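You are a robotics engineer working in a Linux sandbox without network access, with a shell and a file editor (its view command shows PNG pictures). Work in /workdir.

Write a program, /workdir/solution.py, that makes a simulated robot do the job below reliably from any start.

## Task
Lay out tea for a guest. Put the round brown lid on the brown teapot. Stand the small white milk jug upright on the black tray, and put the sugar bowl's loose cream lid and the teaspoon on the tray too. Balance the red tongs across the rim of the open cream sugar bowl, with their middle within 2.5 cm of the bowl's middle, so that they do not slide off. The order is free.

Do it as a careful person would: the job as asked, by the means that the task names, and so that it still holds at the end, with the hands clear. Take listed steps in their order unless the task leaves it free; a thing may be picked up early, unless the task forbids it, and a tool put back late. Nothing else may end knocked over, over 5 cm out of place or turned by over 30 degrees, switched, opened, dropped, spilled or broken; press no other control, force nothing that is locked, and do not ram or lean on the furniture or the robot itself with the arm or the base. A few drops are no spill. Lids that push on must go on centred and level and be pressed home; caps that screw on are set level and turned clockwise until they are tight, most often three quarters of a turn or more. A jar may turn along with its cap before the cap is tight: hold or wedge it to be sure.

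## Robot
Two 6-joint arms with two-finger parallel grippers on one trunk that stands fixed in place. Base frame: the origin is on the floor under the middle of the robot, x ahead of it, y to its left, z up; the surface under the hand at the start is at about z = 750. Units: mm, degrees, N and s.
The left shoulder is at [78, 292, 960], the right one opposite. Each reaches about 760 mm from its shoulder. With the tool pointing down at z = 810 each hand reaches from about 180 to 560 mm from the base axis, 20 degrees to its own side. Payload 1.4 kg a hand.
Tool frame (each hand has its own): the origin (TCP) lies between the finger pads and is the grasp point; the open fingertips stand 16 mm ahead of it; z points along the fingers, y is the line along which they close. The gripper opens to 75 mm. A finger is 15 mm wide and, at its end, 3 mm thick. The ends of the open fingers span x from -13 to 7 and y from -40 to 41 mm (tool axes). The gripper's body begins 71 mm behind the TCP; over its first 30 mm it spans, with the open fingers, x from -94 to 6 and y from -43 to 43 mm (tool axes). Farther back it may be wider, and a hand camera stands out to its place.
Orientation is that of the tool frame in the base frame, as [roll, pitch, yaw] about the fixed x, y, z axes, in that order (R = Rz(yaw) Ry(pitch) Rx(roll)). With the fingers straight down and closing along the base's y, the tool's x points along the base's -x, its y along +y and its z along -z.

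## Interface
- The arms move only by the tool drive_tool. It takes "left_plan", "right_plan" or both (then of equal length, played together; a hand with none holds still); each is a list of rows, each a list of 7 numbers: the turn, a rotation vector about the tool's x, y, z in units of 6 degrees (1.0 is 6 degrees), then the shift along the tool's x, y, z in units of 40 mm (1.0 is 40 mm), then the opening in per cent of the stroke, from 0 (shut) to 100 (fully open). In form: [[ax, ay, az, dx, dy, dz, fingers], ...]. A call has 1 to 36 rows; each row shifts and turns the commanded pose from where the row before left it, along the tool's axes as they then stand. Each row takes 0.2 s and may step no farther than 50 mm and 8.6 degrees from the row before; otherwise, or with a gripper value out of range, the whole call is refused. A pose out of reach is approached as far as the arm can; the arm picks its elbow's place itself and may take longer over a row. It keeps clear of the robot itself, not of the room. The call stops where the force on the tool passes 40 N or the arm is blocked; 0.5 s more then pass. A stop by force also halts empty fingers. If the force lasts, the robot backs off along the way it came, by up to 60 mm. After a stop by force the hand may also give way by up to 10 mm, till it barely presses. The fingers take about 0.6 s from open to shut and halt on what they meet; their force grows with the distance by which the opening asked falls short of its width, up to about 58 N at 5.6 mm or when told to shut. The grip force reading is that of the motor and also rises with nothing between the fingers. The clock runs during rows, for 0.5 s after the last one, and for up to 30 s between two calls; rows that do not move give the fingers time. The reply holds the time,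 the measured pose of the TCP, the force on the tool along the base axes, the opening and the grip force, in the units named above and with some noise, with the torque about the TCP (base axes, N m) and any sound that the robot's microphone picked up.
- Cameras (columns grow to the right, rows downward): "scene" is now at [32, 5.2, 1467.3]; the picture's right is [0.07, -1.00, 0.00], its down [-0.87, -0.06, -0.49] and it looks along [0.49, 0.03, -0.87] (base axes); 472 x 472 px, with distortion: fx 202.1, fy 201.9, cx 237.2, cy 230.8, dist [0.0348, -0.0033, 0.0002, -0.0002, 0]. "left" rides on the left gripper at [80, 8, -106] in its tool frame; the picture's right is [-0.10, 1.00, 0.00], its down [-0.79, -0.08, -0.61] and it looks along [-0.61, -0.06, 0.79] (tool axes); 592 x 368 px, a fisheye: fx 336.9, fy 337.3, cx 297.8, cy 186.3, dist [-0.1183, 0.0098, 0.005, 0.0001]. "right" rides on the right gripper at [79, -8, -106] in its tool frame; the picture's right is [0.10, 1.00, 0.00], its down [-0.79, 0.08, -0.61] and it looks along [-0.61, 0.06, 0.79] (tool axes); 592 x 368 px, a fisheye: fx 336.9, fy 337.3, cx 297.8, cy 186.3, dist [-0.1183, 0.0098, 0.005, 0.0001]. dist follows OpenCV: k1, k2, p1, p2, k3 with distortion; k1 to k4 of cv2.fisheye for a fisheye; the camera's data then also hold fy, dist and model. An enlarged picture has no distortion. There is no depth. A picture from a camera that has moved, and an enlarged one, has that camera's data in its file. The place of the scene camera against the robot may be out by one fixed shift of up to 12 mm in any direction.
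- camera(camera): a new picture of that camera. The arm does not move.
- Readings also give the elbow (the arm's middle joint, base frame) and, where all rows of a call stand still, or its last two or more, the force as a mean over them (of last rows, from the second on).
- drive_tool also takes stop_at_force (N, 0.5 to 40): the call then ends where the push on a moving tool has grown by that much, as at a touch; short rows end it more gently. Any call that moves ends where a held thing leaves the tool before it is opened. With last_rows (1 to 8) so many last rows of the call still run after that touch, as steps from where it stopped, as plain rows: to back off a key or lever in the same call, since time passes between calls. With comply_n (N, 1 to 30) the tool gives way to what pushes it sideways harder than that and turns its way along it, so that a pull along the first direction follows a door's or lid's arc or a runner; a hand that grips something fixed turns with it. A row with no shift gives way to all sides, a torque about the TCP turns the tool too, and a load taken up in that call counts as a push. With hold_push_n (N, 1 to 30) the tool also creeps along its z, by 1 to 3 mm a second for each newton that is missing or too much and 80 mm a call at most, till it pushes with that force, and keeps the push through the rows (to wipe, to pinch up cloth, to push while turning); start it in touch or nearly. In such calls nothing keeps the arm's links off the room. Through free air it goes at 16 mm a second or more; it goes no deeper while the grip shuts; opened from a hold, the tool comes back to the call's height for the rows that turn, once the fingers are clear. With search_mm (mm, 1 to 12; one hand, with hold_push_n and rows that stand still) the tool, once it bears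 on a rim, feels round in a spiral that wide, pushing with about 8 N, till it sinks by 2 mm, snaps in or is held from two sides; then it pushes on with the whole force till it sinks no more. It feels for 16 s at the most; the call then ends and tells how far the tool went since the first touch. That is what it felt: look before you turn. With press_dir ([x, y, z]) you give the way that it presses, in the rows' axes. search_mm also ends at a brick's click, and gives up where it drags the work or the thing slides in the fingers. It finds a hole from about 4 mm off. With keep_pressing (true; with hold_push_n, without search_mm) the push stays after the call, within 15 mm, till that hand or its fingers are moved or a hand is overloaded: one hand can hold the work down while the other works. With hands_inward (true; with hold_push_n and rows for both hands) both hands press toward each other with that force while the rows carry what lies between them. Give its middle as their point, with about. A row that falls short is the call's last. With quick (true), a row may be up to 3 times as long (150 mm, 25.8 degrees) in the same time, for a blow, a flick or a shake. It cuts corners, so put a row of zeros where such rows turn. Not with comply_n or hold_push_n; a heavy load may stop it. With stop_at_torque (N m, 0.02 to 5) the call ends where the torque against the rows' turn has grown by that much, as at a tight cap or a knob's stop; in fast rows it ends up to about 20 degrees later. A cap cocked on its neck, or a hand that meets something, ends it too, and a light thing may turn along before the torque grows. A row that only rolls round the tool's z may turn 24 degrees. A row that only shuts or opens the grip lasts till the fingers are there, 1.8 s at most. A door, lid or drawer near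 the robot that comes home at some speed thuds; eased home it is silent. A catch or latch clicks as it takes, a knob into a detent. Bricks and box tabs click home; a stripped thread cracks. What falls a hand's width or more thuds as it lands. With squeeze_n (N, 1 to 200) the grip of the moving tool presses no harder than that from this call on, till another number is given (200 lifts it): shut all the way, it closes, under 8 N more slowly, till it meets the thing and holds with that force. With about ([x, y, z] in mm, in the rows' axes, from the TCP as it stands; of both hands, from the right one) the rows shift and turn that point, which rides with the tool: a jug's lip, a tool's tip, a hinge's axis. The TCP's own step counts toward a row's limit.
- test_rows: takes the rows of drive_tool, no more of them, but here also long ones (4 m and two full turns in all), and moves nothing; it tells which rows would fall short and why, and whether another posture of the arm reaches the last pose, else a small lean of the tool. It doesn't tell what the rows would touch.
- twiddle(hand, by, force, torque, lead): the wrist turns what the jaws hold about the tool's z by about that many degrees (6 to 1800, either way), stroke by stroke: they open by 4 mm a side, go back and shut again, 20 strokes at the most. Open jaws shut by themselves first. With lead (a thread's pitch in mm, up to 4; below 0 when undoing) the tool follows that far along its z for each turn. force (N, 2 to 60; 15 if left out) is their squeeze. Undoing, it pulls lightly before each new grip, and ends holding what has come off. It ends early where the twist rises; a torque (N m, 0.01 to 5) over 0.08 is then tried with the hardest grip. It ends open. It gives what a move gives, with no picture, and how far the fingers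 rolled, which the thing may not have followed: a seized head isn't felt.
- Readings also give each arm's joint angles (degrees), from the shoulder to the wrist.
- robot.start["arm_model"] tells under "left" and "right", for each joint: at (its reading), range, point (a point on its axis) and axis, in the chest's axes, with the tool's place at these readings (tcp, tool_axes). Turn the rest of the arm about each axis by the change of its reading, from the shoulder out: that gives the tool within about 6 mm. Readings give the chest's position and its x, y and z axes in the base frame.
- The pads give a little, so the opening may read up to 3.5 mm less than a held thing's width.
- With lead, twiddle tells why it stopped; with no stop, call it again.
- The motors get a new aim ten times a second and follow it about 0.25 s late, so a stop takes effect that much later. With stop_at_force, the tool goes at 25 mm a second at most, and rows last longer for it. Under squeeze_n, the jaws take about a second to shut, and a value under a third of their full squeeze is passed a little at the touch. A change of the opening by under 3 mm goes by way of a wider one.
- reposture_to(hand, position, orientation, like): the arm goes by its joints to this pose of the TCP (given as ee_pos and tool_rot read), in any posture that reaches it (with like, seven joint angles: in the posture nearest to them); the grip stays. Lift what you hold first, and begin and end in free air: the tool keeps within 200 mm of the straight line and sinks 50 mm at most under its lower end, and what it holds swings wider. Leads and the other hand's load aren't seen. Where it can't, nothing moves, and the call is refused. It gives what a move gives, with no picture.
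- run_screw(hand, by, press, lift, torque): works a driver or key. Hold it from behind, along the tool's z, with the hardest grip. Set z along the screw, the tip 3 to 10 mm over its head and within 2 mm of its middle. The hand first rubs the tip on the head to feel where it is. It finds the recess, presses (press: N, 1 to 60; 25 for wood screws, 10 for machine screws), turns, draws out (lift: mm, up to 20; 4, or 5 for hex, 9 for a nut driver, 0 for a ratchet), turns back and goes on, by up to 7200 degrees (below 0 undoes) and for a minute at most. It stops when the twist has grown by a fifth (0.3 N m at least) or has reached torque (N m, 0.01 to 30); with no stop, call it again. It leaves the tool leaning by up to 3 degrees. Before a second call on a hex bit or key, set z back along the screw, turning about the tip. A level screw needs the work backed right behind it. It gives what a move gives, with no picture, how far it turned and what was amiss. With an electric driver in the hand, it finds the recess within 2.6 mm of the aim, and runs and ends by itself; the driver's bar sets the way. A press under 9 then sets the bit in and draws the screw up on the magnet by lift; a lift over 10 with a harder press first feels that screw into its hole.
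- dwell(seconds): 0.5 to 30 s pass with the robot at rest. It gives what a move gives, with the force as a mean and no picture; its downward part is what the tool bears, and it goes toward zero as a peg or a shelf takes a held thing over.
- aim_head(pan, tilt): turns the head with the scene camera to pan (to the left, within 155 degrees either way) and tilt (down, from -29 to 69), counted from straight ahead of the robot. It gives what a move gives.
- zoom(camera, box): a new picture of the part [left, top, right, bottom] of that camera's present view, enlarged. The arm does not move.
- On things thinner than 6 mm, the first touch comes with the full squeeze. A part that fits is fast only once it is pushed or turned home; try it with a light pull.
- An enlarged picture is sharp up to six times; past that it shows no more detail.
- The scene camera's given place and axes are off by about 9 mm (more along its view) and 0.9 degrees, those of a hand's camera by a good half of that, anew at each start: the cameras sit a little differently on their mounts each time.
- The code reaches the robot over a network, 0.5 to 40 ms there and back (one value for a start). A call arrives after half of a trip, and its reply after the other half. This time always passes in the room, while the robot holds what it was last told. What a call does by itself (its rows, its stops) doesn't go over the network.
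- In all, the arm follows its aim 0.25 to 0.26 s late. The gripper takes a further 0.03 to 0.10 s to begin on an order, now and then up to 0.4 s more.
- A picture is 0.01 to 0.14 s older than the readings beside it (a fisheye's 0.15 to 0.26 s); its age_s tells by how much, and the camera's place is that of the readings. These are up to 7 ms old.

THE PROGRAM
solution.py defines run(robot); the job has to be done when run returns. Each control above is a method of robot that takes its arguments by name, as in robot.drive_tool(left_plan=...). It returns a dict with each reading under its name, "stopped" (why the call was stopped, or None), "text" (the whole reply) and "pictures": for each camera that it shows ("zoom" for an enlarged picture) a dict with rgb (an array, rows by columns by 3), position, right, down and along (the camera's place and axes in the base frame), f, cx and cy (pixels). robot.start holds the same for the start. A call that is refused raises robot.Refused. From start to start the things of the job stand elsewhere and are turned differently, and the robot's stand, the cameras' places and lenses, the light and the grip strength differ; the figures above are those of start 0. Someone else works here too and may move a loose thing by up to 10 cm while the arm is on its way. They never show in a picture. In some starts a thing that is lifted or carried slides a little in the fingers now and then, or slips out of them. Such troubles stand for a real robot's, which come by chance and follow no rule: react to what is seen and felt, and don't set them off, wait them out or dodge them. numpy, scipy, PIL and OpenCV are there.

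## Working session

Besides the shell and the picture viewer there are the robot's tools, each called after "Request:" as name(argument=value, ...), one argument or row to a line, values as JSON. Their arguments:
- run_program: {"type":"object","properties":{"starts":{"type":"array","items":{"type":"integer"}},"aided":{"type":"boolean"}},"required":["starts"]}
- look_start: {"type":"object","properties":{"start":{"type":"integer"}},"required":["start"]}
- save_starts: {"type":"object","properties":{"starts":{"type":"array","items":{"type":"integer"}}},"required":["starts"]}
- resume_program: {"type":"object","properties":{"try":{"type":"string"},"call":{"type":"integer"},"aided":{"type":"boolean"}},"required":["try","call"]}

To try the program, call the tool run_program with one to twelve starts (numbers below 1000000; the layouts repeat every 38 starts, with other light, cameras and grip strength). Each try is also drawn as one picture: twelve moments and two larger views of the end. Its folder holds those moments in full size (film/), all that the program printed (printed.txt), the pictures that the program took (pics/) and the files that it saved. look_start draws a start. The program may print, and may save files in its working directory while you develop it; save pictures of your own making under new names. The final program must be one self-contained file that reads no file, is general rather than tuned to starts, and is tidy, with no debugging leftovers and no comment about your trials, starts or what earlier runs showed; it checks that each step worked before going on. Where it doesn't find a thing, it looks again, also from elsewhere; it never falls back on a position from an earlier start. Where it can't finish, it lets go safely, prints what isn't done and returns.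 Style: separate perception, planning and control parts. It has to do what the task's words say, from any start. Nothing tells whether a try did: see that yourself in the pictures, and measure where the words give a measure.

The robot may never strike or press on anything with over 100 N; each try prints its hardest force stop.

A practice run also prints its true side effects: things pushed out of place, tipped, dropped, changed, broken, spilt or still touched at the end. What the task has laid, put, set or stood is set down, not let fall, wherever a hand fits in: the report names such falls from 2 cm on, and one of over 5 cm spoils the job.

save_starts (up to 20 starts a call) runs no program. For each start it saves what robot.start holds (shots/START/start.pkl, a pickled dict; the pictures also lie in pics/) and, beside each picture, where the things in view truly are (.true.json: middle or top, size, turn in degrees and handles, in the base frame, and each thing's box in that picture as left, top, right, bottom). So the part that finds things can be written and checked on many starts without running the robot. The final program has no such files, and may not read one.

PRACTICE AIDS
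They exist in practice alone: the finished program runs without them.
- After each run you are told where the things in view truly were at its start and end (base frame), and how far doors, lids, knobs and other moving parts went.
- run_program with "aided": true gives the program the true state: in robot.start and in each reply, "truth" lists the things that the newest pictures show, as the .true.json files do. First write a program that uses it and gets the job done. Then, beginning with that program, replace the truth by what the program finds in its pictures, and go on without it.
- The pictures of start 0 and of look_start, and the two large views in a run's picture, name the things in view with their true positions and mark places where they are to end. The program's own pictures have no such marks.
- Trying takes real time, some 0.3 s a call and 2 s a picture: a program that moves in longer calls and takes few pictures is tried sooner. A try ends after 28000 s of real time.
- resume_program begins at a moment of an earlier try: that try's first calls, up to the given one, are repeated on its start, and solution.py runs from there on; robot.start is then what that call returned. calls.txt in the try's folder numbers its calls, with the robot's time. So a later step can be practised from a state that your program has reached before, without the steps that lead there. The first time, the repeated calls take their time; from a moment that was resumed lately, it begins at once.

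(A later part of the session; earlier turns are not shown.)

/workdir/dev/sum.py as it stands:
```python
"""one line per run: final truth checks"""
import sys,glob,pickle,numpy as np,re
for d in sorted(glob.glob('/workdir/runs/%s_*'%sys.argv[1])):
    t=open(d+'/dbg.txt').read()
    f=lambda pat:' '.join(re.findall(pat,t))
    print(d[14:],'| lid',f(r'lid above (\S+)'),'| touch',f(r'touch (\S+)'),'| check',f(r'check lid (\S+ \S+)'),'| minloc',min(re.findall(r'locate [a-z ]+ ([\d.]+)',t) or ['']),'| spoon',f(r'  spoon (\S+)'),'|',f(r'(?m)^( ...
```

Request:
run_program(
  starts=[513,517,523,524,525,526,528,529,530,531,532,533],
)

```text
start 513: the program ran to its end; ended at 394 s after 390 calls; force stops 0; side effects: none; picture: runs/055_start513/film.png
truly, at the start (base frame, mm): teapot lid middle [532.0, 199.0, 770.0], turned -72.0 degrees; teapot middle [562.0, 456.0, 797.0], turned -94.0 degrees; milk jug middle [508.0, -10.0, 800.0], turned 0.0 degrees; tea tray top [360.0, -220.0, 755.0], turned -90.0 degrees; sugar bowl lid middle [555.0, 95.0, 768.0], turned 177.0 degrees; teaspoon middle [227.0, 86.0, 757.0], turned 111.0 degrees; tongs middle [403.0, 393.0, 765.0], turned -90.0 degrees; sugar bowl middle [310.0, 332.0, 782.0], turned -161.0 degrees; leather tray middle [360.0, -220.0, 761.0], turned -90.0 degrees; top desk drawer middle [409.0, 130.0, 613.0], slid to 0.0 (shut 0.0, open 360.0)
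truly, at the end (base frame, mm): teapot lid middle [560.0, 454.0, 854.0], turned -45.0 degrees; teapot middle [562.0, 456.0, 797.0], turned -94.0 degrees; milk jug middle [376.0, -301.0, 805.0], turned -14.0 degrees; tea tray top [360.0, -220.0, 755.0], turned -90.0 degrees; sugar bowl lid middle [320.0, -139.0, 773.0], turned 141.0 degrees; teaspoon middle [346.0, -223.0, 762.0], turned 16.0 degrees; tongs middle [304.0, 329.0, 824.0], turned -172.0 degrees; sugar bowl middle [310.0, 332.0, 782.0], turned -161.0 degrees; tea bag middle [497.0, -460.0, 760.0]; leather tray middle [360.0, -220.0, 761.0], turned -90.0 degrees; tea bag middle [560.0, -458.0, 760.0]; bamboo dish middle [560.0, -458.0, 757.0], turned -89.0 degrees; mobile phone middle [563.0, 629.0, 755.0], turned -84.0 degrees
truly, parts that move: top desk drawer slides from 0 (shut) to 360 (open) mm: 0 at the start, 0 to 0 on the way, 0 at the end; kettle lid turns from 0 (shut) to 80 (open) degrees: 0 at the start, 0 to 0 on the way, 0 at the end; kettle switch turns from 0 (shut) to 14 (open) degrees: 0 at the start, 0 to 0 on the way, 0 at the end; desk light switch rocker turns from -7 (shut) to 7 (open) degrees: 7 at the start, 7 to 7 on the way, 7 at the end; kettle lid button slides from 0 (shut) to 3 (open) mm: -0 at the start, -0 to -0 on the way, -0 at the end; earbud case lid turns from 0 (shut) to 100 (open) degrees: -0 at the start, -0 to -0 on the way, -0 at the end; middle desk drawer slides from 0 (shut) to 360 (open) mm: 0 at the start, 0 to 0 on the way, 0 at the end
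Moving the teaspoon: the hand camera does not find the teaspoon.
Tea is laid out.

start 517: the program ran to its end; ended at 360 s after 374 calls; force stops 0; side effects: none; picture: runs/055_start517/film.png
truly, at the start (base frame, mm): teapot lid middle [622.0, 204.0, 770.0], turned -22.0 degrees; teapot middle [618.0, 395.0, 797.0], turned -99.0 degrees; milk jug middle [558.0, -60.0, 800.0], turned 0.0 degrees; tea tray top [410.0, -270.0, 755.0], turned -90.0 degrees; sugar bowl lid middle [555.0, 46.0, 768.0], turned -10.0 degrees; teaspoon middle [296.0, 54.0, 757.0], turned 114.0 degrees; tongs middle [450.0, 293.0, 765.0], turned -90.0 degrees; sugar bowl middle [295.0, 300.0, 782.0], turned 36.0 degrees; leather tray middle [410.0, -270.0, 761.0], turned -90.0 degrees; top desk drawer middle [459.0, 80.0, 613.0], slid to 0.0 (shut 0.0, open 360.0)
truly, at the end (base frame, mm): teapot lid middle [617.0, 393.0, 854.0], turned -4.0 degrees; teapot middle [618.0, 395.0, 797.0], turned -99.0 degrees; milk jug middle [424.0, -352.0, 805.0], turned -15.0 degrees; tea tray top [410.0, -270.0, 755.0], turned -90.0 degrees; sugar bowl lid middle [370.0, -186.0, 773.0], turned -41.0 degrees; teaspoon middle [410.0, -269.0, 762.0], turned 5.0 degrees; tongs middle [293.0, 295.0, 824.0], turned -179.0 degrees; sugar bowl middle [295.0, 300.0, 782.0], turned 36.0 degrees; leather tray middle [410.0, -270.0, 761.0], turned -90.0 degrees; tea bag middle [547.0, -510.0, 760.0]
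truly, parts that move: top desk drawer slides from 0 (shut) to 360 (open) mm: 0 at the start, 0 to 0 on the way, 0 at the end; kettle lid turns from 0 (shut) to 80 (open) degrees: 0 at the start, 0 to 0 on the way, 0 at the end; kettle switch turns from 0 (shut) to 14 (open) degrees: 0 at the start, 0 to 0 on the way, 0 at the end; desk light switch rocker turns from -7 (shut) to 7 (open) degrees: 7 at the start, 7 to 7 on the way, 7 at the end; kettle lid button slides from 0 (shut) to 3 (open) mm: -0 at the start, -0 to -0 on the way, -0 at the end; earbud case lid turns from 0 (shut) to 100 (open) degrees: -0 at the start, -0 to -0 on the way, -0 at the end; middle desk drawer slides from 0 (shut) to 360 (open) mm: 0 at the start, 0 to 0 on the way, 0 at the end
Tea is laid out.

start 523: the program ran to its end; ended at 443 s after 452 calls; force stops 0; side effects: none; picture: runs/055_start523/film.png
truly, at the start (base frame, mm): teapot lid middle [540.0, 210.0, 770.0], turned -110.0 degrees; teapot middle [533.0, 416.0, 797.0], turned 5.0 degrees; milk jug middle [577.0, -11.0, 800.0], turned -2.0 degrees; tea tray top [360.0, -270.0, 755.0], turned -90.0 degrees; sugar bowl lid middle [535.0, 94.0, 768.0], turned -163.0 degrees; teaspoon middle [346.0, 40.0, 757.0], turned 154.0 degrees; tongs middle [369.0, 482.0, 765.0], turned -90.0 degrees; sugar bowl middle [282.0, 253.0, 782.0], turned 90.0 degrees; leather tray middle [360.0, -270.0, 761.0], turned -90.0 degrees; top desk drawer middle [409.0, 80.0, 613.0], slid to 0.0 (shut 0.0, open 360.0); mobile phone middle [563.0, 579.0, 755.0], turned -84.0 degrees
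truly, at the end (base frame, mm): teapot lid middle [536.0, 415.0, 854.0], turned -85.0 degrees; teapot middle [533.0, 416.0, 797.0], turned 5.0 degrees; milk jug middle [384.0, -352.0, 805.0], turned -22.0 degrees; tea tray top [360.0, -270.0, 755.0], turned -90.0 degrees; sugar bowl lid middle [322.0, -189.0, 773.0], turned 138.0 degrees; teaspoon middle [366.0, -268.0, 762.0], turned 28.0 degrees; tongs middle [280.0, 250.0, 824.0], turned 141.0 degrees; sugar bowl middle [283.0, 253.0, 782.0], turned 92.0 degrees; leather tray middle [360.0, -270.0, 761.0], turned -90.0 degrees; tea bag middle [497.0, -510.0, 760.0]; tea bag middle [560.0, -508.0, 760.0]; bamboo dish middle [560.0, -508.0, 757.0], turned -89.0 degrees; mobile phone middle [563.0, 579.0, 755.0], turned -84.0 degrees
truly, parts that move: top desk drawer slides from 0 (shut) to 360 (open) mm: 0 at the start, 0 to 0 on the way, 0 at the end; kettle lid turns from 0 (shut) to 80 (open) degrees: 0 at the start, 0 to 0 on the way, 0 at the end; kettle switch turns from 0 (shut) to 14 (open) degrees: 0 at the start, 0 to 0 on the way, 0 at the end; desk light switch rocker turns from -7 (shut) to 7 (open) degrees: 7 at the start, 7 to 7 on the way, 7 at the end; kettle lid button slides from 0 (shut) to 3 (open) mm: -0 at the start, -0 to -0 on the way, -0 at the end; earbud case lid turns from 0 (shut) to 100 (open) degrees: -0 at the start, -0 to -0 on the way, -0 at the end; middle desk drawer slides from 0 (shut) to 360 (open) mm: 0 at the start, 0 to 0 on the way, 0 at the end
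Moving the teaspoon: the fingers have lost their hold.
Tea is laid out.

start 524: the program ran to its end; ended at 371 s after 382 calls; force stops 0; side effects: none; picture: runs/055_start524/film.png
truly, at the start (base frame, mm): teapot lid middle [519.0, 156.0, 770.0], turned -78.0 degrees; teapot middle [484.0, 363.0, 797.0], turned 29.0 degrees; milk jug middle [508.0, -110.0, 800.0], turned 0.0 degrees; tea tray top [360.0, -320.0, 755.0], turned -90.0 degrees; sugar bowl lid middle [515.0, 2.0, 768.0], turned 75.0 degrees; teaspoon middle [281.0, -55.0, 757.0], turned -75.0 degrees; tongs middle [327.0, 368.0, 765.0], turned -90.0 degrees; sugar bowl middle [316.0, 150.0, 782.0], turned 84.0 degrees; leather tray middle [360.0, -320.0, 761.0], turned -90.0 degrees; top desk drawer middle [409.0, 30.0, 613.0], slid to 0.0 (shut 0.0, open 360.0)
truly, at the end (base frame, mm): teapot lid middle [488.0, 366.0, 854.0], turned -40.0 degrees; teapot middle [484.0, 363.0, 797.0], turned 29.0 degrees; milk jug middle [379.0, -407.0, 805.0], turned -32.0 degrees; tea tray top [360.0, -320.0, 755.0], turned -90.0 degrees; sugar bowl lid middle [328.0, -238.0, 773.0], turned 44.0 degrees; teaspoon middle [363.0, -319.0, 762.0], turned 175.0 degrees; tongs middle [320.0, 152.0, 824.0], turned -31.0 degrees; sugar bowl middle [316.0, 150.0, 782.0], turned 84.0 degrees; leather tray middle [360.0, -320.0, 761.0], turned -90.0 degrees; tea bag middle [497.0, -560.0, 760.0]; mobile phone middle [563.0, 529.0, 755.0], turned -84.0 degrees; tea bag middle [560.0, -558.0, 760.0]; bamboo dish middle [560.0, -558.0, 757.0], turned -89.0 degrees
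truly, parts that move: top desk drawer slides from 0 (shut) to 360 (open) mm: 0 at the start, 0 to 0 on the way, 0 at the end; kettle lid turns from 0 (shut) to 80 (open) degrees: 0 at the start, 0 to 0 on the way, 0 at the end; kettle switch turns from 0 (shut) to 14 (open) degrees: 0 at the start, 0 to 0 on the way, 0 at the end; desk light switch rocker turns from -7 (shut) to 7 (open) degrees: 7 at the start, 7 to 7 on the way, 7 at the end; kettle lid button slides from 0 (shut) to 3 (open) mm: -0 at the start, -0 to -0 on the way, -0 at the end; earbud case lid turns from 0 (shut) to 100 (open) degrees: -0 at the start, -0 to -0 on the way, -0 at the end; middle desk drawer slides from 0 (shut) to 360 (open) mm: 0 at the start, 0 to 0 on the way, 0 at the end
Moving the tongs: the hand camera does not find the tongs.
Tea is laid out.

start 525: the program ran to its end; ended at 367 s after 361 calls; force stops 0; side effects: none; picture: runs/055_start525/film.png
truly, at the start (base frame, mm): teapot lid middle [497.0, 289.0, 770.0], turned -99.0 degrees; teapot middle [636.0, 264.0, 797.0], turned -94.0 degrees; milk jug middle [493.0, -50.0, 800.0], turned 173.0 degrees; tea tray top [410.0, -270.0, 755.0], turned -90.0 degrees; sugar bowl lid middle [629.0, -73.0, 768.0], turned -32.0 degrees; teaspoon middle [471.0, 78.0, 757.0], turned 80.0 degrees; tongs middle [366.0, 420.0, 765.0], turned -90.0 degrees; sugar bowl middle [297.0, 210.0, 782.0], turned 3.0 degrees; leather tray middle [410.0, -270.0, 761.0], turned -90.0 degrees; top desk drawer middle [459.0, 80.0, 613.0], slid to 0.0 (shut 0.0, open 360.0)
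truly, at the end (base frame, mm): teapot lid middle [638.0, 260.0, 854.0], turned -102.0 degrees; teapot middle [636.0, 264.0, 797.0], turned -94.0 degrees; milk jug middle [407.0, -340.0, 805.0], turned 158.0 degrees; tea tray top [410.0, -270.0, 755.0], turned -90.0 degrees; sugar bowl lid middle [444.0, -192.0, 773.0], turned -13.0 degrees; teaspoon middle [376.0, -205.0, 762.0], turned 121.0 degrees; tongs middle [290.0, 207.0, 824.0], turned 150.0 degrees; sugar bowl middle [297.0, 210.0, 782.0], turned 3.0 degrees; leather tray middle [410.0, -270.0, 761.0], turned -90.0 degrees; tea bag middle [547.0, -510.0, 760.0]
truly, parts that move: top desk drawer slides from 0 (shut) to 360 (open) mm: 0 at the start, 0 to 0 on the way, 0 at the end; kettle lid turns from 0 (shut) to 80 (open) degrees: 0 at the start, 0 to 0 on the way, 0 at the end; kettle switch turns from 0 (shut) to 14 (open) degrees: 0 at the start, 0 to 0 on the way, 0 at the end; kettle lid button slides from 0 (shut) to 3 (open) mm: -0 at the start, -0 to -0 on the way, -0 at the end; desk light switch rocker turns from -7 (shut) to 7 (open) degrees: 7 at the start, 7 to 7 on the way, 7 at the end; middle desk drawer slides from 0 (shut) to 360 (open) mm: 0 at the start, 0 to 0 on the way, 0 at the end; earbud case lid turns from 0 (shut) to 100 (open) degrees: -0 at the start, -0 to -0 on the way, -0 at the end
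Tea is laid out.

start 526: the program ran to its end; ended at 378 s after 382 calls; force stops 0; side effects: none; picture: runs/055_start526/film.png
truly, at the start (base frame, mm): teapot lid middle [452.0, 129.0, 770.0], turned -5.0 degrees; teapot middle [577.0, 350.0, 797.0], turned 0.0 degrees; milk jug middle [510.0, -93.0, 800.0], turned -178.0 degrees; tea tray top [297.0, -272.0, 755.0], turned 84.0 degrees; sugar bowl lid middle [495.0, 16.0, 768.0], turned -165.0 degrees; teaspoon middle [383.0, -8.0, 757.0], turned 57.0 degrees; tongs middle [349.0, 417.0, 765.0], turned -90.0 degrees; sugar bowl middle [264.0, 243.0, 782.0], turned -80.0 degrees; leather tray middle [297.0, -272.0, 761.0], turned 84.0 degrees; cleaning cloth middle [645.0, -261.0, 755.0], its own corners [[497.0, -212.0, 751.0], [633.0, -395.0, 751.0], [776.0, -320.0, 754.0], [644.0, -142.0, 773.0]], 66% lying open; stoneware cup middle [718.0, 187.0, 785.0], turned 111.0 degrees; stoneware cup middle [719.0, 275.0, 785.0], turned 44.0 degrees
truly, at the end (base frame, mm): teapot lid middle [579.0, 351.0, 854.0], turned 25.0 degrees; teapot middle [577.0, 350.0, 797.0], turned 0.0 degrees; milk jug middle [320.0, -340.0, 805.0], turned 132.0 degrees; tea tray top [297.0, -272.0, 755.0], turned 84.0 degrees; sugar bowl lid middle [289.0, -191.0, 773.0], turned 172.0 degrees; teaspoon middle [336.0, -261.0, 762.0], turned 30.0 degrees; tongs middle [257.0, 246.0, 824.0], turned 113.0 degrees; sugar bowl middle [264.0, 243.0, 782.0], turned -80.0 degrees; leather tray middle [297.0, -272.0, 761.0], turned 84.0 degrees; tea bag middle [497.0, -510.0, 760.0]; tea bag middle [560.0, -508.0, 760.0]; bamboo dish middle [560.0, -508.0, 757.0], turned -89.0 degrees; mobile phone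 middle [563.0, 579.0, 755.0], turned -84.0 degrees
truly, parts that move: kettle lid turns from 0 (shut) to 80 (open) degrees: 0 at the start, 0 to 0 on the way, 0 at the end; kettle lid button slides from 0 (shut) to 3 (open) mm: -0 at the start, -0 to -0 on the way, -0 at the end; kettle switch turns from 0 (shut) to 14 (open) degrees: 0 at the start, 0 to 0 on the way, 0 at the end; desk light switch rocker turns from -7 (shut) to 7 (open) degrees: 7 at the start, 7 to 7 on the way, 7 at the end; earbud case lid turns from 0 (shut) to 100 (open) degrees: -0 at the start, -0 to -0 on the way, -0 at the end; middle desk drawer slides from 0 (shut) to 360 (open) mm: 0 at the start, 0 to 0 on the way, 0 at the end
Moving the teaspoon: the hand camera does not find the teaspoon.
Tea is laid out.

start 528: the program ran to its end; ended at 405 s after 404 calls; force stops 0; side effects: none; picture: runs/055_start528/film.png
truly, at the start (base frame, mm): teapot lid middle [566.0, 141.0, 770.0], turned -125.0 degrees; teapot middle [632.0, 341.0, 797.0], turned -83.0 degrees; milk jug middle [576.0, -42.0, 800.0], turned 22.0 degrees; tea tray top [400.0, -335.0, 755.0], turned 85.0 degrees; sugar bowl lid middle [687.0, 109.0, 768.0], turned 120.0 degrees; teaspoon middle [385.0, -77.0, 757.0], turned 41.0 degrees; tongs middle [345.0, 250.0, 765.0], turned -90.0 degrees; sugar bowl middle [386.0, 61.0, 782.0], turned 155.0 degrees; leather tray middle [400.0, -335.0, 761.0], turned 85.0 degrees; top desk drawer middle [509.0, 30.0, 613.0], slid to 0.0 (shut 0.0, open 360.0)
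truly, at the end (base frame, mm): teapot lid middle [630.0, 338.0, 854.0], turned -90.0 degrees; teapot middle [632.0, 341.0, 797.0], turned -83.0 degrees; milk jug middle [419.0, -424.0, 805.0], turned -23.0 degrees; tea tray top [400.0, -337.0, 755.0], turned 85.0 degrees; sugar bowl lid middle [375.0, -256.0, 773.0], turned 77.0 degrees; teaspoon middle [404.0, -317.0, 762.0], turned -3.0 degrees; tongs middle [390.0, 61.0, 824.0], turned -36.0 degrees; sugar bowl middle [386.0, 61.0, 782.0], turned 155.0 degrees; leather tray middle [400.0, -337.0, 761.0], turned 85.0 degrees
truly, parts that move: top desk drawer slides from 0 (shut) to 360 (open) mm: 0 at the start, 0 to 0 on the way, 0 at the end; kettle lid turns from 0 (shut) to 80 (open) degrees: 0 at the start, 0 to 0 on the way, 0 at the end; kettle switch turns from 0 (shut) to 14 (open) degrees: 0 at the start, 0 to 0 on the way, 0 at the end; desk light switch rocker turns from -7 (shut) to 7 (open) degrees: 7 at the start, 7 to 7 on the way, 7 at the end; kettle lid button slides from 0 (shut) to 3 (open) mm: -0 at the start, -0 to -0 on the way, -0 at the end; middle desk drawer slides from 0 (shut) to 360 (open) mm: 0 at the start, 0 to 0 on the way, 0 at the end; earbud case lid turns from 0 (shut) to 100 (open) degrees: -0 at the start, -0 to -0 on the way, -0 at the end
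Moving the teapot lid: the hand camera does not find the teapot lid.
Tea is laid out.

start 529: the program ran to its end; ended at 481 s after 474 calls; force stops 0; side effects: none; picture: runs/055_start529/film.png
truly, at the start (base frame, mm): teapot lid middle [488.0, 180.0, 770.0], turned 164.0 degrees; teapot middle [517.0, 401.0, 797.0], turned -82.0 degrees; milk jug middle [532.0, -9.0, 800.0], turned -109.0 degrees; tea tray top [336.0, -271.0, 755.0], turned -90.0 degrees; sugar bowl lid middle [602.0, 127.0, 768.0], turned 148.0 degrees; teaspoon middle [363.0, 15.0, 757.0], turned -133.0 degrees; tongs middle [293.0, 427.0, 765.0], turned -90.0 degrees; sugar bowl middle [248.0, 263.0, 782.0], turned -79.0 degrees; leather tray middle [336.0, -271.0, 761.0], turned -90.0 degrees; top desk drawer middle [409.0, 80.0, 613.0], slid to 0.0 (shut 0.0, open 360.0)
truly, at the end (base frame, mm): teapot lid middle [464.0, 374.0, 854.0], turned -150.0 degrees; teapot middle [464.0, 377.0, 797.0], turned -82.0 degrees; milk jug middle [362.0, -356.0, 805.0], turned 180.0 degrees; tea tray top [336.0, -271.0, 755.0], turned -90.0 degrees; sugar bowl lid middle [306.0, -190.0, 773.0], turned 101.0 degrees; teaspoon middle [339.0, -276.0, 762.0], turned -153.0 degrees; tongs middle [252.0, 261.0, 824.0], turned -61.0 degrees; sugar bowl middle [248.0, 263.0, 782.0], turned -79.0 degrees; leather tray middle [336.0, -271.0, 761.0], turned -90.0 degrees; tea bag middle [497.0, -510.0, 760.0]; tea bag middle [560.0, -508.0, 760.0]; bamboo dish middle [560.0, -508.0, 757.0], turned -89.0 degrees; mobile phone middle [563.0, 579.0, 755.0], turned -84.0 degrees
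truly, parts that move: top desk drawer slides from 0 (shut) to 360 (open) mm: 0 at the start, 0 to 0 on the way, 0 at the end; kettle lid turns from 0 (shut) to 80 (open) degrees: 0 at the start, 0 to 0 on the way, 0 at the end; kettle switch turns from 0 (shut) to 14 (open) degrees: 0 at the start, 0 to 0 on the way, 0 at the end; kettle lid button slides from 0 (shut) to 3 (open) mm: -0 at the start, -0 to -0 on the way, -0 at the end; desk light switch rocker turns from -7 (shut) to 7 (open) degrees: 7 at the start, 7 to 7 on the way, 7 at the end; earbud case lid turns from 0 (shut) to 100 (open) degrees: -0 at the start, -0 to -0 on the way, -0 at the end; middle desk drawer slides from 0 (shut) to 360 (open) mm: 0 at the start, 0 to 0 on the way, 0 at the end
Moving the teapot lid: the teapot is not where it was.
Moving the milk jug: the fingers have lost their hold.
Tea is laid out.

start 530: the program ran to its end; ended at 379 s after 389 calls; force stops 0; side effects: none; picture: runs/055_start530/film.png
truly, at the start (base frame, mm): teapot lid middle [548.0, 226.0, 770.0], turned -8.0 degrees; teapot middle [596.0, 405.0, 797.0], turned -94.0 degrees; milk jug middle [600.0, 53.0, 800.0], turned -132.0 degrees; tea tray top [476.0, -190.0, 755.0], turned 90.0 degrees; sugar bowl lid middle [689.0, 197.0, 768.0], turned 155.0 degrees; teaspoon middle [324.0, 56.0, 757.0], turned -75.0 degrees; tongs middle [403.0, 445.0, 765.0], turned -90.0 degrees; sugar bowl middle [409.0, 242.0, 782.0], turned -130.0 degrees; leather tray middle [476.0, -190.0, 761.0], turned 90.0 degrees
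truly, at the end (base frame, mm): teapot lid middle [598.0, 403.0, 854.0], turned 52.0 degrees; teapot middle [596.0, 405.0, 797.0], turned -94.0 degrees; milk jug middle [498.0, -268.0, 805.0], turned -170.0 degrees; tea tray top [476.0, -190.0, 755.0], turned 90.0 degrees; sugar bowl lid middle [447.0, -109.0, 773.0], turned 139.0 degrees; teaspoon middle [496.0, -188.0, 762.0], turned -144.0 degrees; tongs middle [405.0, 237.0, 824.0], turned 169.0 degrees; sugar bowl middle [409.0, 242.0, 782.0], turned -130.0 degrees; tea bag middle [597.0, -460.0, 760.0]
truly, parts that move: top desk drawer slides from 0 (shut) to 360 (open) mm: 0 at the start, 0 to 0 on the way, 0 at the end; kettle lid turns from 0 (shut) to 80 (open) degrees: 0 at the start, 0 to 0 on the way, 0 at the end; kettle switch turns from 0 (shut) to 14 (open) degrees: 0 at the start, 0 to 0 on the way, 0 at the end; kettle lid button slides from 0 (shut) to 3 (open) mm: -0 at the start, -0 to -0 on the way, -0 at the end; earbud case lid turns from 0 (shut) to 100 (open) degrees: -0 at the start, -0 to -0 on the way, -0 at the end; middle desk drawer slides from 0 (shut) to 360 (open) mm: 0 at the start, 0 to 0 on the way, 0 at the end; desk light switch rocker turns from -7 (shut) to 7 (open) degrees: 7 at the start, 7 to 7 on the way, 7 at the end
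Tea is laid out.

start 531: the program ran to its end; ended at 462 s after 469 calls; force stops 0; side effects: none; picture: runs/055_start531/film.png
truly, at the start (base frame, mm): teapot lid middle [538.0, 165.0, 770.0], turned 165.0 degrees; teapot middle [591.0, 364.0, 797.0], turned -61.0 degrees; milk jug middle [558.0, -60.0, 800.0], turned 0.0 degrees; tea tray top [353.0, -233.0, 755.0], turned -84.0 degrees; sugar bowl lid middle [524.0, 50.0, 768.0], turned 59.0 degrees; teaspoon middle [369.0, -9.0, 757.0], turned -170.0 degrees; tongs middle [448.0, 353.0, 765.0], turned -90.0 degrees; sugar bowl middle [354.0, 96.0, 782.0], turned 67.0 degrees; leather tray middle [353.0, -233.0, 761.0], turned -84.0 degrees; top desk drawer middle [459.0, 80.0, 613.0], slid to 0.0 (shut 0.0, open 360.0)
truly, at the end (base frame, mm): teapot lid middle [592.0, 363.0, 854.0], turned -157.0 degrees; teapot middle [591.0, 364.0, 797.0], turned -61.0 degrees; milk jug middle [401.0, -315.0, 805.0], turned -22.0 degrees; tea tray top [353.0, -233.0, 755.0], turned -84.0 degrees; sugar bowl lid middle [330.0, -157.0, 773.0], turned 8.0 degrees; teaspoon middle [360.0, -253.0, 762.0], turned -173.0 degrees; tongs middle [348.0, 92.0, 824.0], turned 147.0 degrees; sugar bowl middle [354.0, 96.0, 782.0], turned 67.0 degrees; leather tray middle [353.0, -233.0, 761.0], turned -84.0 degrees; tea bag middle [547.0, -510.0, 760.0]
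truly, parts that move: top desk drawer slides from 0 (shut) to 360 (open) mm: 0 at the start, 0 to 0 on the way, 0 at the end; kettle lid turns from 0 (shut) to 80 (open) degrees: 0 at the start, 0 to 0 on the way, 0 at the end; kettle switch turns from 0 (shut) to 14 (open) degrees: 0 at the start, 0 to 0 on the way, 0 at the end; desk light switch rocker turns from -7 (shut) to 7 (open) degrees: 7 at the start, 7 to 7 on the way, 7 at the end; kettle lid button slides from 0 (shut) to 3 (open) mm: -0 at the start, -0 to -0 on the way, -0 at the end; middle desk drawer slides from 0 (shut) to 360 (open) mm: 0 at the start, 0 to 0 on the way, 0 at the end; earbud case lid turns from 0 (shut) to 100 (open) degrees: -0 at the start, -0 to -0 on the way, -0 at the end
Moving the teapot lid: the fingers have lost their hold.
Moving the milk jug: the hand camera does not find the milk jug.
Moving the milk jug: the fingers have lost their hold.
Tea is laid out.

start 532: the program ran to its end; ended at 388 s after 373 calls; force stops 0; side effects: none; picture: runs/055_start532/film.png
truly, at the start (base frame, mm): teapot lid middle [564.0, 174.0, 770.0], turned 173.0 degrees; teapot middle [627.0, 350.0, 797.0], turned 0.0 degrees; milk jug middle [515.0, 45.0, 800.0], turned 75.0 degrees; tea tray top [372.0, -278.0, 755.0], turned -1.0 degrees; sugar bowl lid middle [650.0, 69.0, 768.0], turned -95.0 degrees; teaspoon middle [332.0, -50.0, 757.0], turned 14.0 degrees; tongs middle [341.0, 410.0, 765.0], turned -90.0 degrees; sugar bowl middle [426.0, 232.0, 782.0], turned 124.0 degrees; leather tray middle [372.0, -278.0, 761.0], turned -1.0 degrees; mobile phone middle [613.0, 579.0, 755.0], turned -84.0 degrees
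truly, at the end (base frame, mm): teapot lid middle [628.0, 350.0, 854.0], turned 143.0 degrees; teapot middle [627.0, 350.0, 797.0], turned 0.0 degrees; milk jug middle [466.0, -314.0, 805.0], turned 41.0 degrees; tea tray top [372.0, -278.0, 755.0], turned -1.0 degrees; sugar bowl lid middle [335.0, -243.0, 773.0], turned -117.0 degrees; teaspoon middle [417.0, -289.0, 762.0], turned 23.0 degrees; tongs middle [421.0, 227.0, 824.0], turned 170.0 degrees; sugar bowl middle [426.0, 232.0, 782.0], turned 125.0 degrees; leather tray middle [372.0, -278.0, 761.0], turned -1.0 degrees; tea bag middle [547.0, -510.0, 760.0]
truly, parts that move: top desk drawer slides from 0 (shut) to 360 (open) mm: 0 at the start, 0 to 0 on the way, 0 at the end; kettle lid turns from 0 (shut) to 80 (open) degrees: 0 at the start, 0 to 0 on the way, 0 at the end; kettle switch turns from 0 (shut) to 14 (open) degrees: 0 at the start, 0 to 0 on the way, 0 at the end; desk light switch rocker turns from -7 (shut) to 7 (open) degrees: 7 at the start, 7 to 7 on the way, 7 at the end; kettle lid button slides from 0 (shut) to 3 (open) mm: -0 at the start, -0 to -0 on the way, -0 at the end; earbud case lid turns from 0 (shut) to 100 (open) degrees: -0 at the start, -0 to -0 on the way, -0 at the end; middle desk drawer slides from 0 (shut) to 360 (open) mm: 0 at the start, 0 to 0 on the way, 0 at the end
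Moving the milk jug: the hand camera does not find the milk jug.
Tea is laid out.

start 533: the program ran to its end; ended at 350 s after 364 calls; force stops 0; side effects: none; picture: runs/055_start533/film.png
truly, at the start (base frame, mm): teapot lid middle [594.0, 215.0, 770.0], turned 63.0 degrees; teapot middle [636.0, 390.0, 797.0], turned -94.0 degrees; milk jug middle [571.0, -52.0, 800.0], turned 175.0 degrees; tea tray top [410.0, -270.0, 755.0], turned -90.0 degrees; sugar bowl lid middle [530.0, 67.0, 768.0], turned -153.0 degrees; teaspoon middle [325.0, -16.0, 757.0], turned -54.0 degrees; tongs middle [451.0, 282.0, 765.0], turned -90.0 degrees; sugar bowl middle [295.0, 130.0, 782.0], turned 0.0 degrees; leather tray middle [410.0, -270.0, 761.0], turned -90.0 degrees; mobile phone middle [613.0, 579.0, 755.0], turned -84.0 degrees; top desk drawer middle [459.0, 80.0, 613.0], slid to 0.0 (shut 0.0, open 360.0)
truly, at the end (base frame, mm): teapot lid middle [635.0, 388.0, 854.0], turned 42.0 degrees; teapot middle [636.0, 390.0, 797.0], turned -94.0 degrees; milk jug middle [416.0, -351.0, 805.0], turned -175.0 degrees; tea tray top [410.0, -270.0, 755.0], turned -90.0 degrees; sugar bowl lid middle [375.0, -190.0, 773.0], turned 176.0 degrees; teaspoon middle [427.0, -269.0, 762.0], turned -154.0 degrees; tongs middle [299.0, 132.0, 824.0], turned -35.0 degrees; sugar bowl middle [295.0, 130.0, 782.0], turned 0.0 degrees; leather tray middle [410.0, -270.0, 761.0], turned -90.0 degrees; tea bag middle [547.0, -510.0, 760.0]
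truly, parts that move: top desk drawer slides from 0 (shut) to 360 (open) mm: 0 at the start, 0 to 0 on the way, 0 at the end; kettle lid turns from 0 (shut) to 80 (open) degrees: 0 at the start, 0 to 0 on the way, 0 at the end; kettle switch turns from 0 (shut) to 14 (open) degrees: 0 at the start, 0 to 0 on the way, 0 at the end; kettle lid button slides from 0 (shut) to 3 (open) mm: -0 at the start, -0 to -0 on the way, -0 at the end; desk light switch rocker turns from -7 (shut) to 7 (open) degrees: 7 at the start, 7 to 7 on the way, 7 at the end; earbud case lid turns from 0 (shut) to 100 (open) degrees: -0 at the start, -0 to -0 on the way, -0 at the end; middle desk drawer slides from 0 (shut) to 360 (open) mm: 0 at the start, 0 to 0 on the way, 0 at the end
Tea is laid out.
```

```bash
cd /workdir; python3 dev/sum.py 055; for s in 523 529 531; do echo == $s; grep -n "MOVE\|SETBACK\|held\|grasp\|gap" runs/055_start$s/dbg.txt | cut -c1-200 | head -60; done
```

```text
055_start513 | lid -7.34 | touch 7.8 -6.2 -4.35 -0.25 | check 0.78 0.75 | minloc 0.28 | spoon 0.94 1.08 1.08 1.02 0.93 1.0 0.98 | 184
055_start517 | lid -0.2 -5.43 | touch 4.46 -7.28 -4.12 -3.45 | check 0.77 0.67 | minloc 0.57 | spoon 0.97 1.12 1.12 0.85 0.92 0.94 | 
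055_start523 | lid -2.15 -1.78 -1.12 -5.92 | touch 8.04 -4.87 0.57 -2.97 | check 0.64 0.83 | minloc 0.66 | spoon 1.02 1.17 1.16 1.22 0.94 1.0 0.99 | 249 251
055_start524 | lid -7.09 | touch 2.3 -5.51 -3.18 -2.5 | check 0.71 0.73 | minloc 0.11 | spoon 0.96 1.11 1.11 0.9 0.9 0.89 0.88 | 309
055_start525 | lid -5.28 | touch 4.39 -2.44 -1.61 -1.24 | check 0.68 1.72 | minloc 0.56 | spoon 0.99 1.14 0.86 0.88 0.91 0.91 | 
055_start526 | lid -6.95 | touch 6.04 0.95 -4.28 -4.09 | check 0.75 1.01 | minloc 0.29 | spoon 1.05 1.2 1.2 0.91 1.07 0.97 0.97 | 180
055_start528 | lid 1.32 -6.03 | touch -2.78 -3.11 5.47 0.0 | check 0.82 0.9 | minloc 0.28 | spoon 0.94 1.09 1.1 0.9 0.93 0.9 0.91 | 47
055_start529 | lid -6.74 | touch -1.83 1.71 -3.85 0.05 0.32 | check 0.74 0.82 | minloc 0.07 | spoon 1.05 1.2 1.2 1.2 0.97 0.96 0.98 0.98 | 76 338 338 340
055_start530 | lid -0.4 -5.32 | touch 4.06 -4.15 1.58 0.31 | check 0.76 0.43 | minloc 0.73 | spoon 0.97 1.12 1.12 0.96 1.03 1.04 | 
055_start531 | lid -6.58 | touch 4.43 -3.79 -4.19 -0.82 | check 0.71 0.23 | minloc 0.12 | spoon 1.05 1.21 1.21 1.2 0.96 0.97 0.96 0.95 0.97 | 69 69 280 327 327
055_start532 | lid -5.97 | touch 5.51 -5.38 -2.66 0.61 | check 0.68 0.67 | minloc 0.09 | spoon 1.05 1.19 1.18 0.88 0.87 0.97 0.96 | 240
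055_start533 | lid -4.4 | touch 0.99 -3.29 -0.36 -0.47 | check 0.66 0.55 | minloc 0.48 | spoon 0.89 1.04 1.05 1.02 1.08 1.07 | 
== 523
7:40 35.2 MOVE teapot lid left 2.08 True 30.0 [538.91 206.23 791.66] [543.31 411.52 834.  ]
31:64 69.0 gap 18.6
38:73 75.4   held 0.74 [-2.04 -0.16 10.84] tilt [ 0.06  0.59 -0.03]
40:76 82.7   held 0.8 [ 3.02  0.09 13.19] tilt [ 0.16 -2.21 -0.1 ]
45:82 87.4   held 0.89 [ 3.02  0.09 13.19] tilt [0. 0. 0.]
60:96 98.2   held 0.86 [ 3.02  0.09 13.19] tilt [0. 0. 0.]
74:109 108.3   held 0.87 [ 3.02  0.09 13.19] tilt [0. 0. 0.]
91:125 120.5   held 0.89 [ 3.02  0.09 13.19] tilt [0. 0. 0.]
118:161 145.3 MOVE sugar bowl lid left 2.49 True 25.0 [533.02  89.73 789.06] [ 320.38 -191.76  755.  ]
134:179 170.9 gap 18.6
141:188 177.3   held 0.85 [-1.63 -0.44  9.31] tilt [-0.22  0.01  0.13]
143:191 184.5   held 0.94 [-1.63 -0.44  9.31] tilt [0. 0. 0.]
170:222 209.8 MOVE teaspoon right 3.13 True 10.0 [347.59  38.11 767.85] [ 355.33 -272.22  755.  ]
190:245 240.3 gap 5.3
195:249 243.8 SETBACK the fingers have lost their hold
197:251 246.5       stop: stopped in row 1 (right hand): the held thing left the tool; the commanded pose is now the measured one
201:262 252.4 MOVE teaspoon right 3.74 True 0.0 [351.82  33.37 768.  ] [ 355.33 -272.44  755.  ]
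221:286 287.5 gap 5.3
254:328 320.0 MOVE milk jug right 3.18 True 35.0 [554.22 -15.56 836.19] [ 354.29 -352.22  755.  ]
270:346 344.8 gap 60.8
279:357 352.5   held 0.63 [-1.03  0.74 10.67] tilt [ 0.7  -1.06 -0.48]
281:360 360.5   held 0.76 [-0.38  0.03  7.95] tilt [-0.51 -0.38  0.33]
309:392 382.8 MOVE tongs left 3.18 True 5.0 [368.9  482.46 773.96] [289.98 254.65 809.  ]
326:410 408.6 gap 13.7
332:420 415.1   held [0. 0. 0.] 0.01
334:423 422.4   held [0. 0. 0.] 0.06
== 529
7:40 35.4 MOVE teapot lid left 1.86 True 30.0 [477.9  184.14 791.66] [511.3  401.91 834.  ]
24:59 63.5 gap 18.9
31:68 69.7   held 0.87 [-0.81 -0.35 11.01] tilt [ 0.36  0.16 -0.21]
33:71 77.0   held 0.96 [-0.81 -0.35 11.01] tilt [0. 0. 0.]
37:76 80.9   held 0.96 [-0.81 -0.35 11.01] tilt [0. 0. 0.]
39:76 80.9 SETBACK the teapot is not where it was
45:84 92.0   held 0.9 [-0.81 -0.35 11.01] tilt [0. 0. 0.]
68:115 113.1 MOVE teapot lid left 2.15 True 30.0 [480.62 185.44 791.66] [458.87 377.82 834.  ]
85:134 138.1 gap 18.5
91:142 143.6   held 0.89 [-0.34 -0.4  10.31] tilt [ 0.56 -0.09 -0.32]
93:145 151.0   held 0.91 [-0.34 -0.4  10.31] tilt [0. 0. 0.]
97:150 155.0   held 0.92 [-0.34 -0.4  10.31] tilt [0. 0. 0.]
121:183 177.8 MOVE sugar bowl lid left 2.93 True 25.0 [593.87 131.74 789.06] [ 300.03 -189.91  755.  ]
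137:201 203.5 gap 18.5
144:210 209.6   held 0.82 [-1.53 -0.48  9.49] tilt [-0.12  0.04  0.05]
146:213 218.7   held 0.96 [-1.53 -0.48  9.49] tilt [0. 0. 0.]
174:245 244.1 MOVE teaspoon right 2.49 True 10.0 [356.66  16.76 767.85] [ 335.33 -272.89  755.  ]
195:269 276.9 gap 5.6
227:310 308.9 MOVE milk jug right 2.97 True 30.0 [532.47   7.21 836.66] [ 353.51 -353.29  755.  ]
243:328 335.1 gap 60.9
253:338 343.6       stop: stopped in row 1 (right hand): the held thing left the tool; the commanded pose is now the measured one
254:338 343.6 SETBACK the fingers have lost their hold
256:340 346.3       stop: stopped in row 1 (right hand): the held thing left the tool; the commanded pose is now the measured one
260:351 353.2 MOVE milk jug right 3.59 True 40.0 [537.45  18.26 835.24] [ 371.51 -352.59  755.  ]
277:370 380.1 gap 61.2
287:382 388.7   held 0.66 [-1.02  0.33  8.38] tilt [-0.27 -3.2   0.23]
289:385 396.8   held 0.53 [ 3.46 -0.22  6.4 ] tilt [-0.   -5.9  -0.02]
317:417 419.4 MOVE tongs left 4.01 True -5.0 [277.66 432.47 773.96] [238.01 264.23 809.  ]
334:435 447.4 gap 12.9
339:444 453.1   held [ 0. -1.  1.] 0.01
341:447 460.3   held [-1. -1.  1.] 0.02
== 531
7:40 34.8 MOVE teapot lid left 1.84 True 30.0 [540.78 167.05 791.66] [600.54 362.99 834.  ]
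24:59 63.5 gap 18.9
31:68 69.7   held 0.89 [-0.68 -0.02 10.63] tilt [ 0.14  0.23 -0.09]
33:69 73.1       stop: stopped in row 12 (left hand): the held thing left the tool; the commanded pose is now the measured one
34:69 73.1 SETBACK the fingers have lost their hold
43:86 83.0 MOVE teapot lid left 2.16 True 30.0 [482.93 227.78 791.66] [600.65 362.98 834.  ]
60:105 107.5 gap 18.6
66:113 112.8   held 0.91 [ 1.05  0.   11.32] tilt [0. 0. 0.]
68:116 120.1   held 0.82 [ 4.94 -0.03 13.42] tilt [ 0.45 -0.1  -0.29]
72:121 124.1   held 0.88 [ 4.94 -0.03 13.42] tilt [0. 0. 0.]
94:152 145.5 MOVE sugar bowl lid left 2.39 True 20.0 [528.46  50.78 789.4 ] [ 334.   -156.61  755.  ]
110:170 170.2 gap 18.9
117:179 176.5   held 0.91 [-1.78 -0.    8.39] tilt [0. 0. 0.]
119:182 183.6   held 0.98 [-1.78 -0.    8.39] tilt [0. 0. 0.]
147:214 208.4 MOVE teaspoon right 2.96 True 10.0 [376.89  -8.45 767.85] [ 363.64 -254.31  755.  ]
167:237 238.2 gap 5.7
198:277 269.2 MOVE milk jug right 3.04 True 25.0 [544.23 -60.4  837.06] [ 370.34 -313.47  755.  ]
200:280 282.1 SETBACK the hand camera does not find the milk jug
208:296 292.3 MOVE milk jug right 3.92 True 35.0 [520.55  26.46 836.19] [ 388.44 -311.83  755.  ]
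225:315 317.4 gap 60.5
234:326 325.0   held 0.64 [0.38 0.68 8.26] tilt [ 0.52 -4.39 -0.31]
236:327 328.4       stop: stopped in row 8 (right hand): the held thing left the tool; the commanded pose is now the measured one
237:327 328.4 SETBACK the fingers have lost their hold
246:344 339.1 MOVE tongs left 2.35 True 5.0 [447.12 357.57 773.96] [364.24  99.36 809.  ]
263:362 364.8 gap 13.5
269:372 371.2   held [0. 0. 0.] 0.01
271:375 378.3   held [-1. -1.  2.] 0.05
293:404 398.8 MOVE milk jug right 3.35 True 25.0 [516.43  -9.19 837.06] [ 388.22 -311.61  755.  ]
311:424 424.5 gap 61.0
319:434 431.7   held 0.68 [ 0.89 -0.   11.41] tilt [0. 0. 0.]
321:437 439.4   held 0.8 [ 0.89 -0.   11.41] tilt [0. 0. 0.]
```

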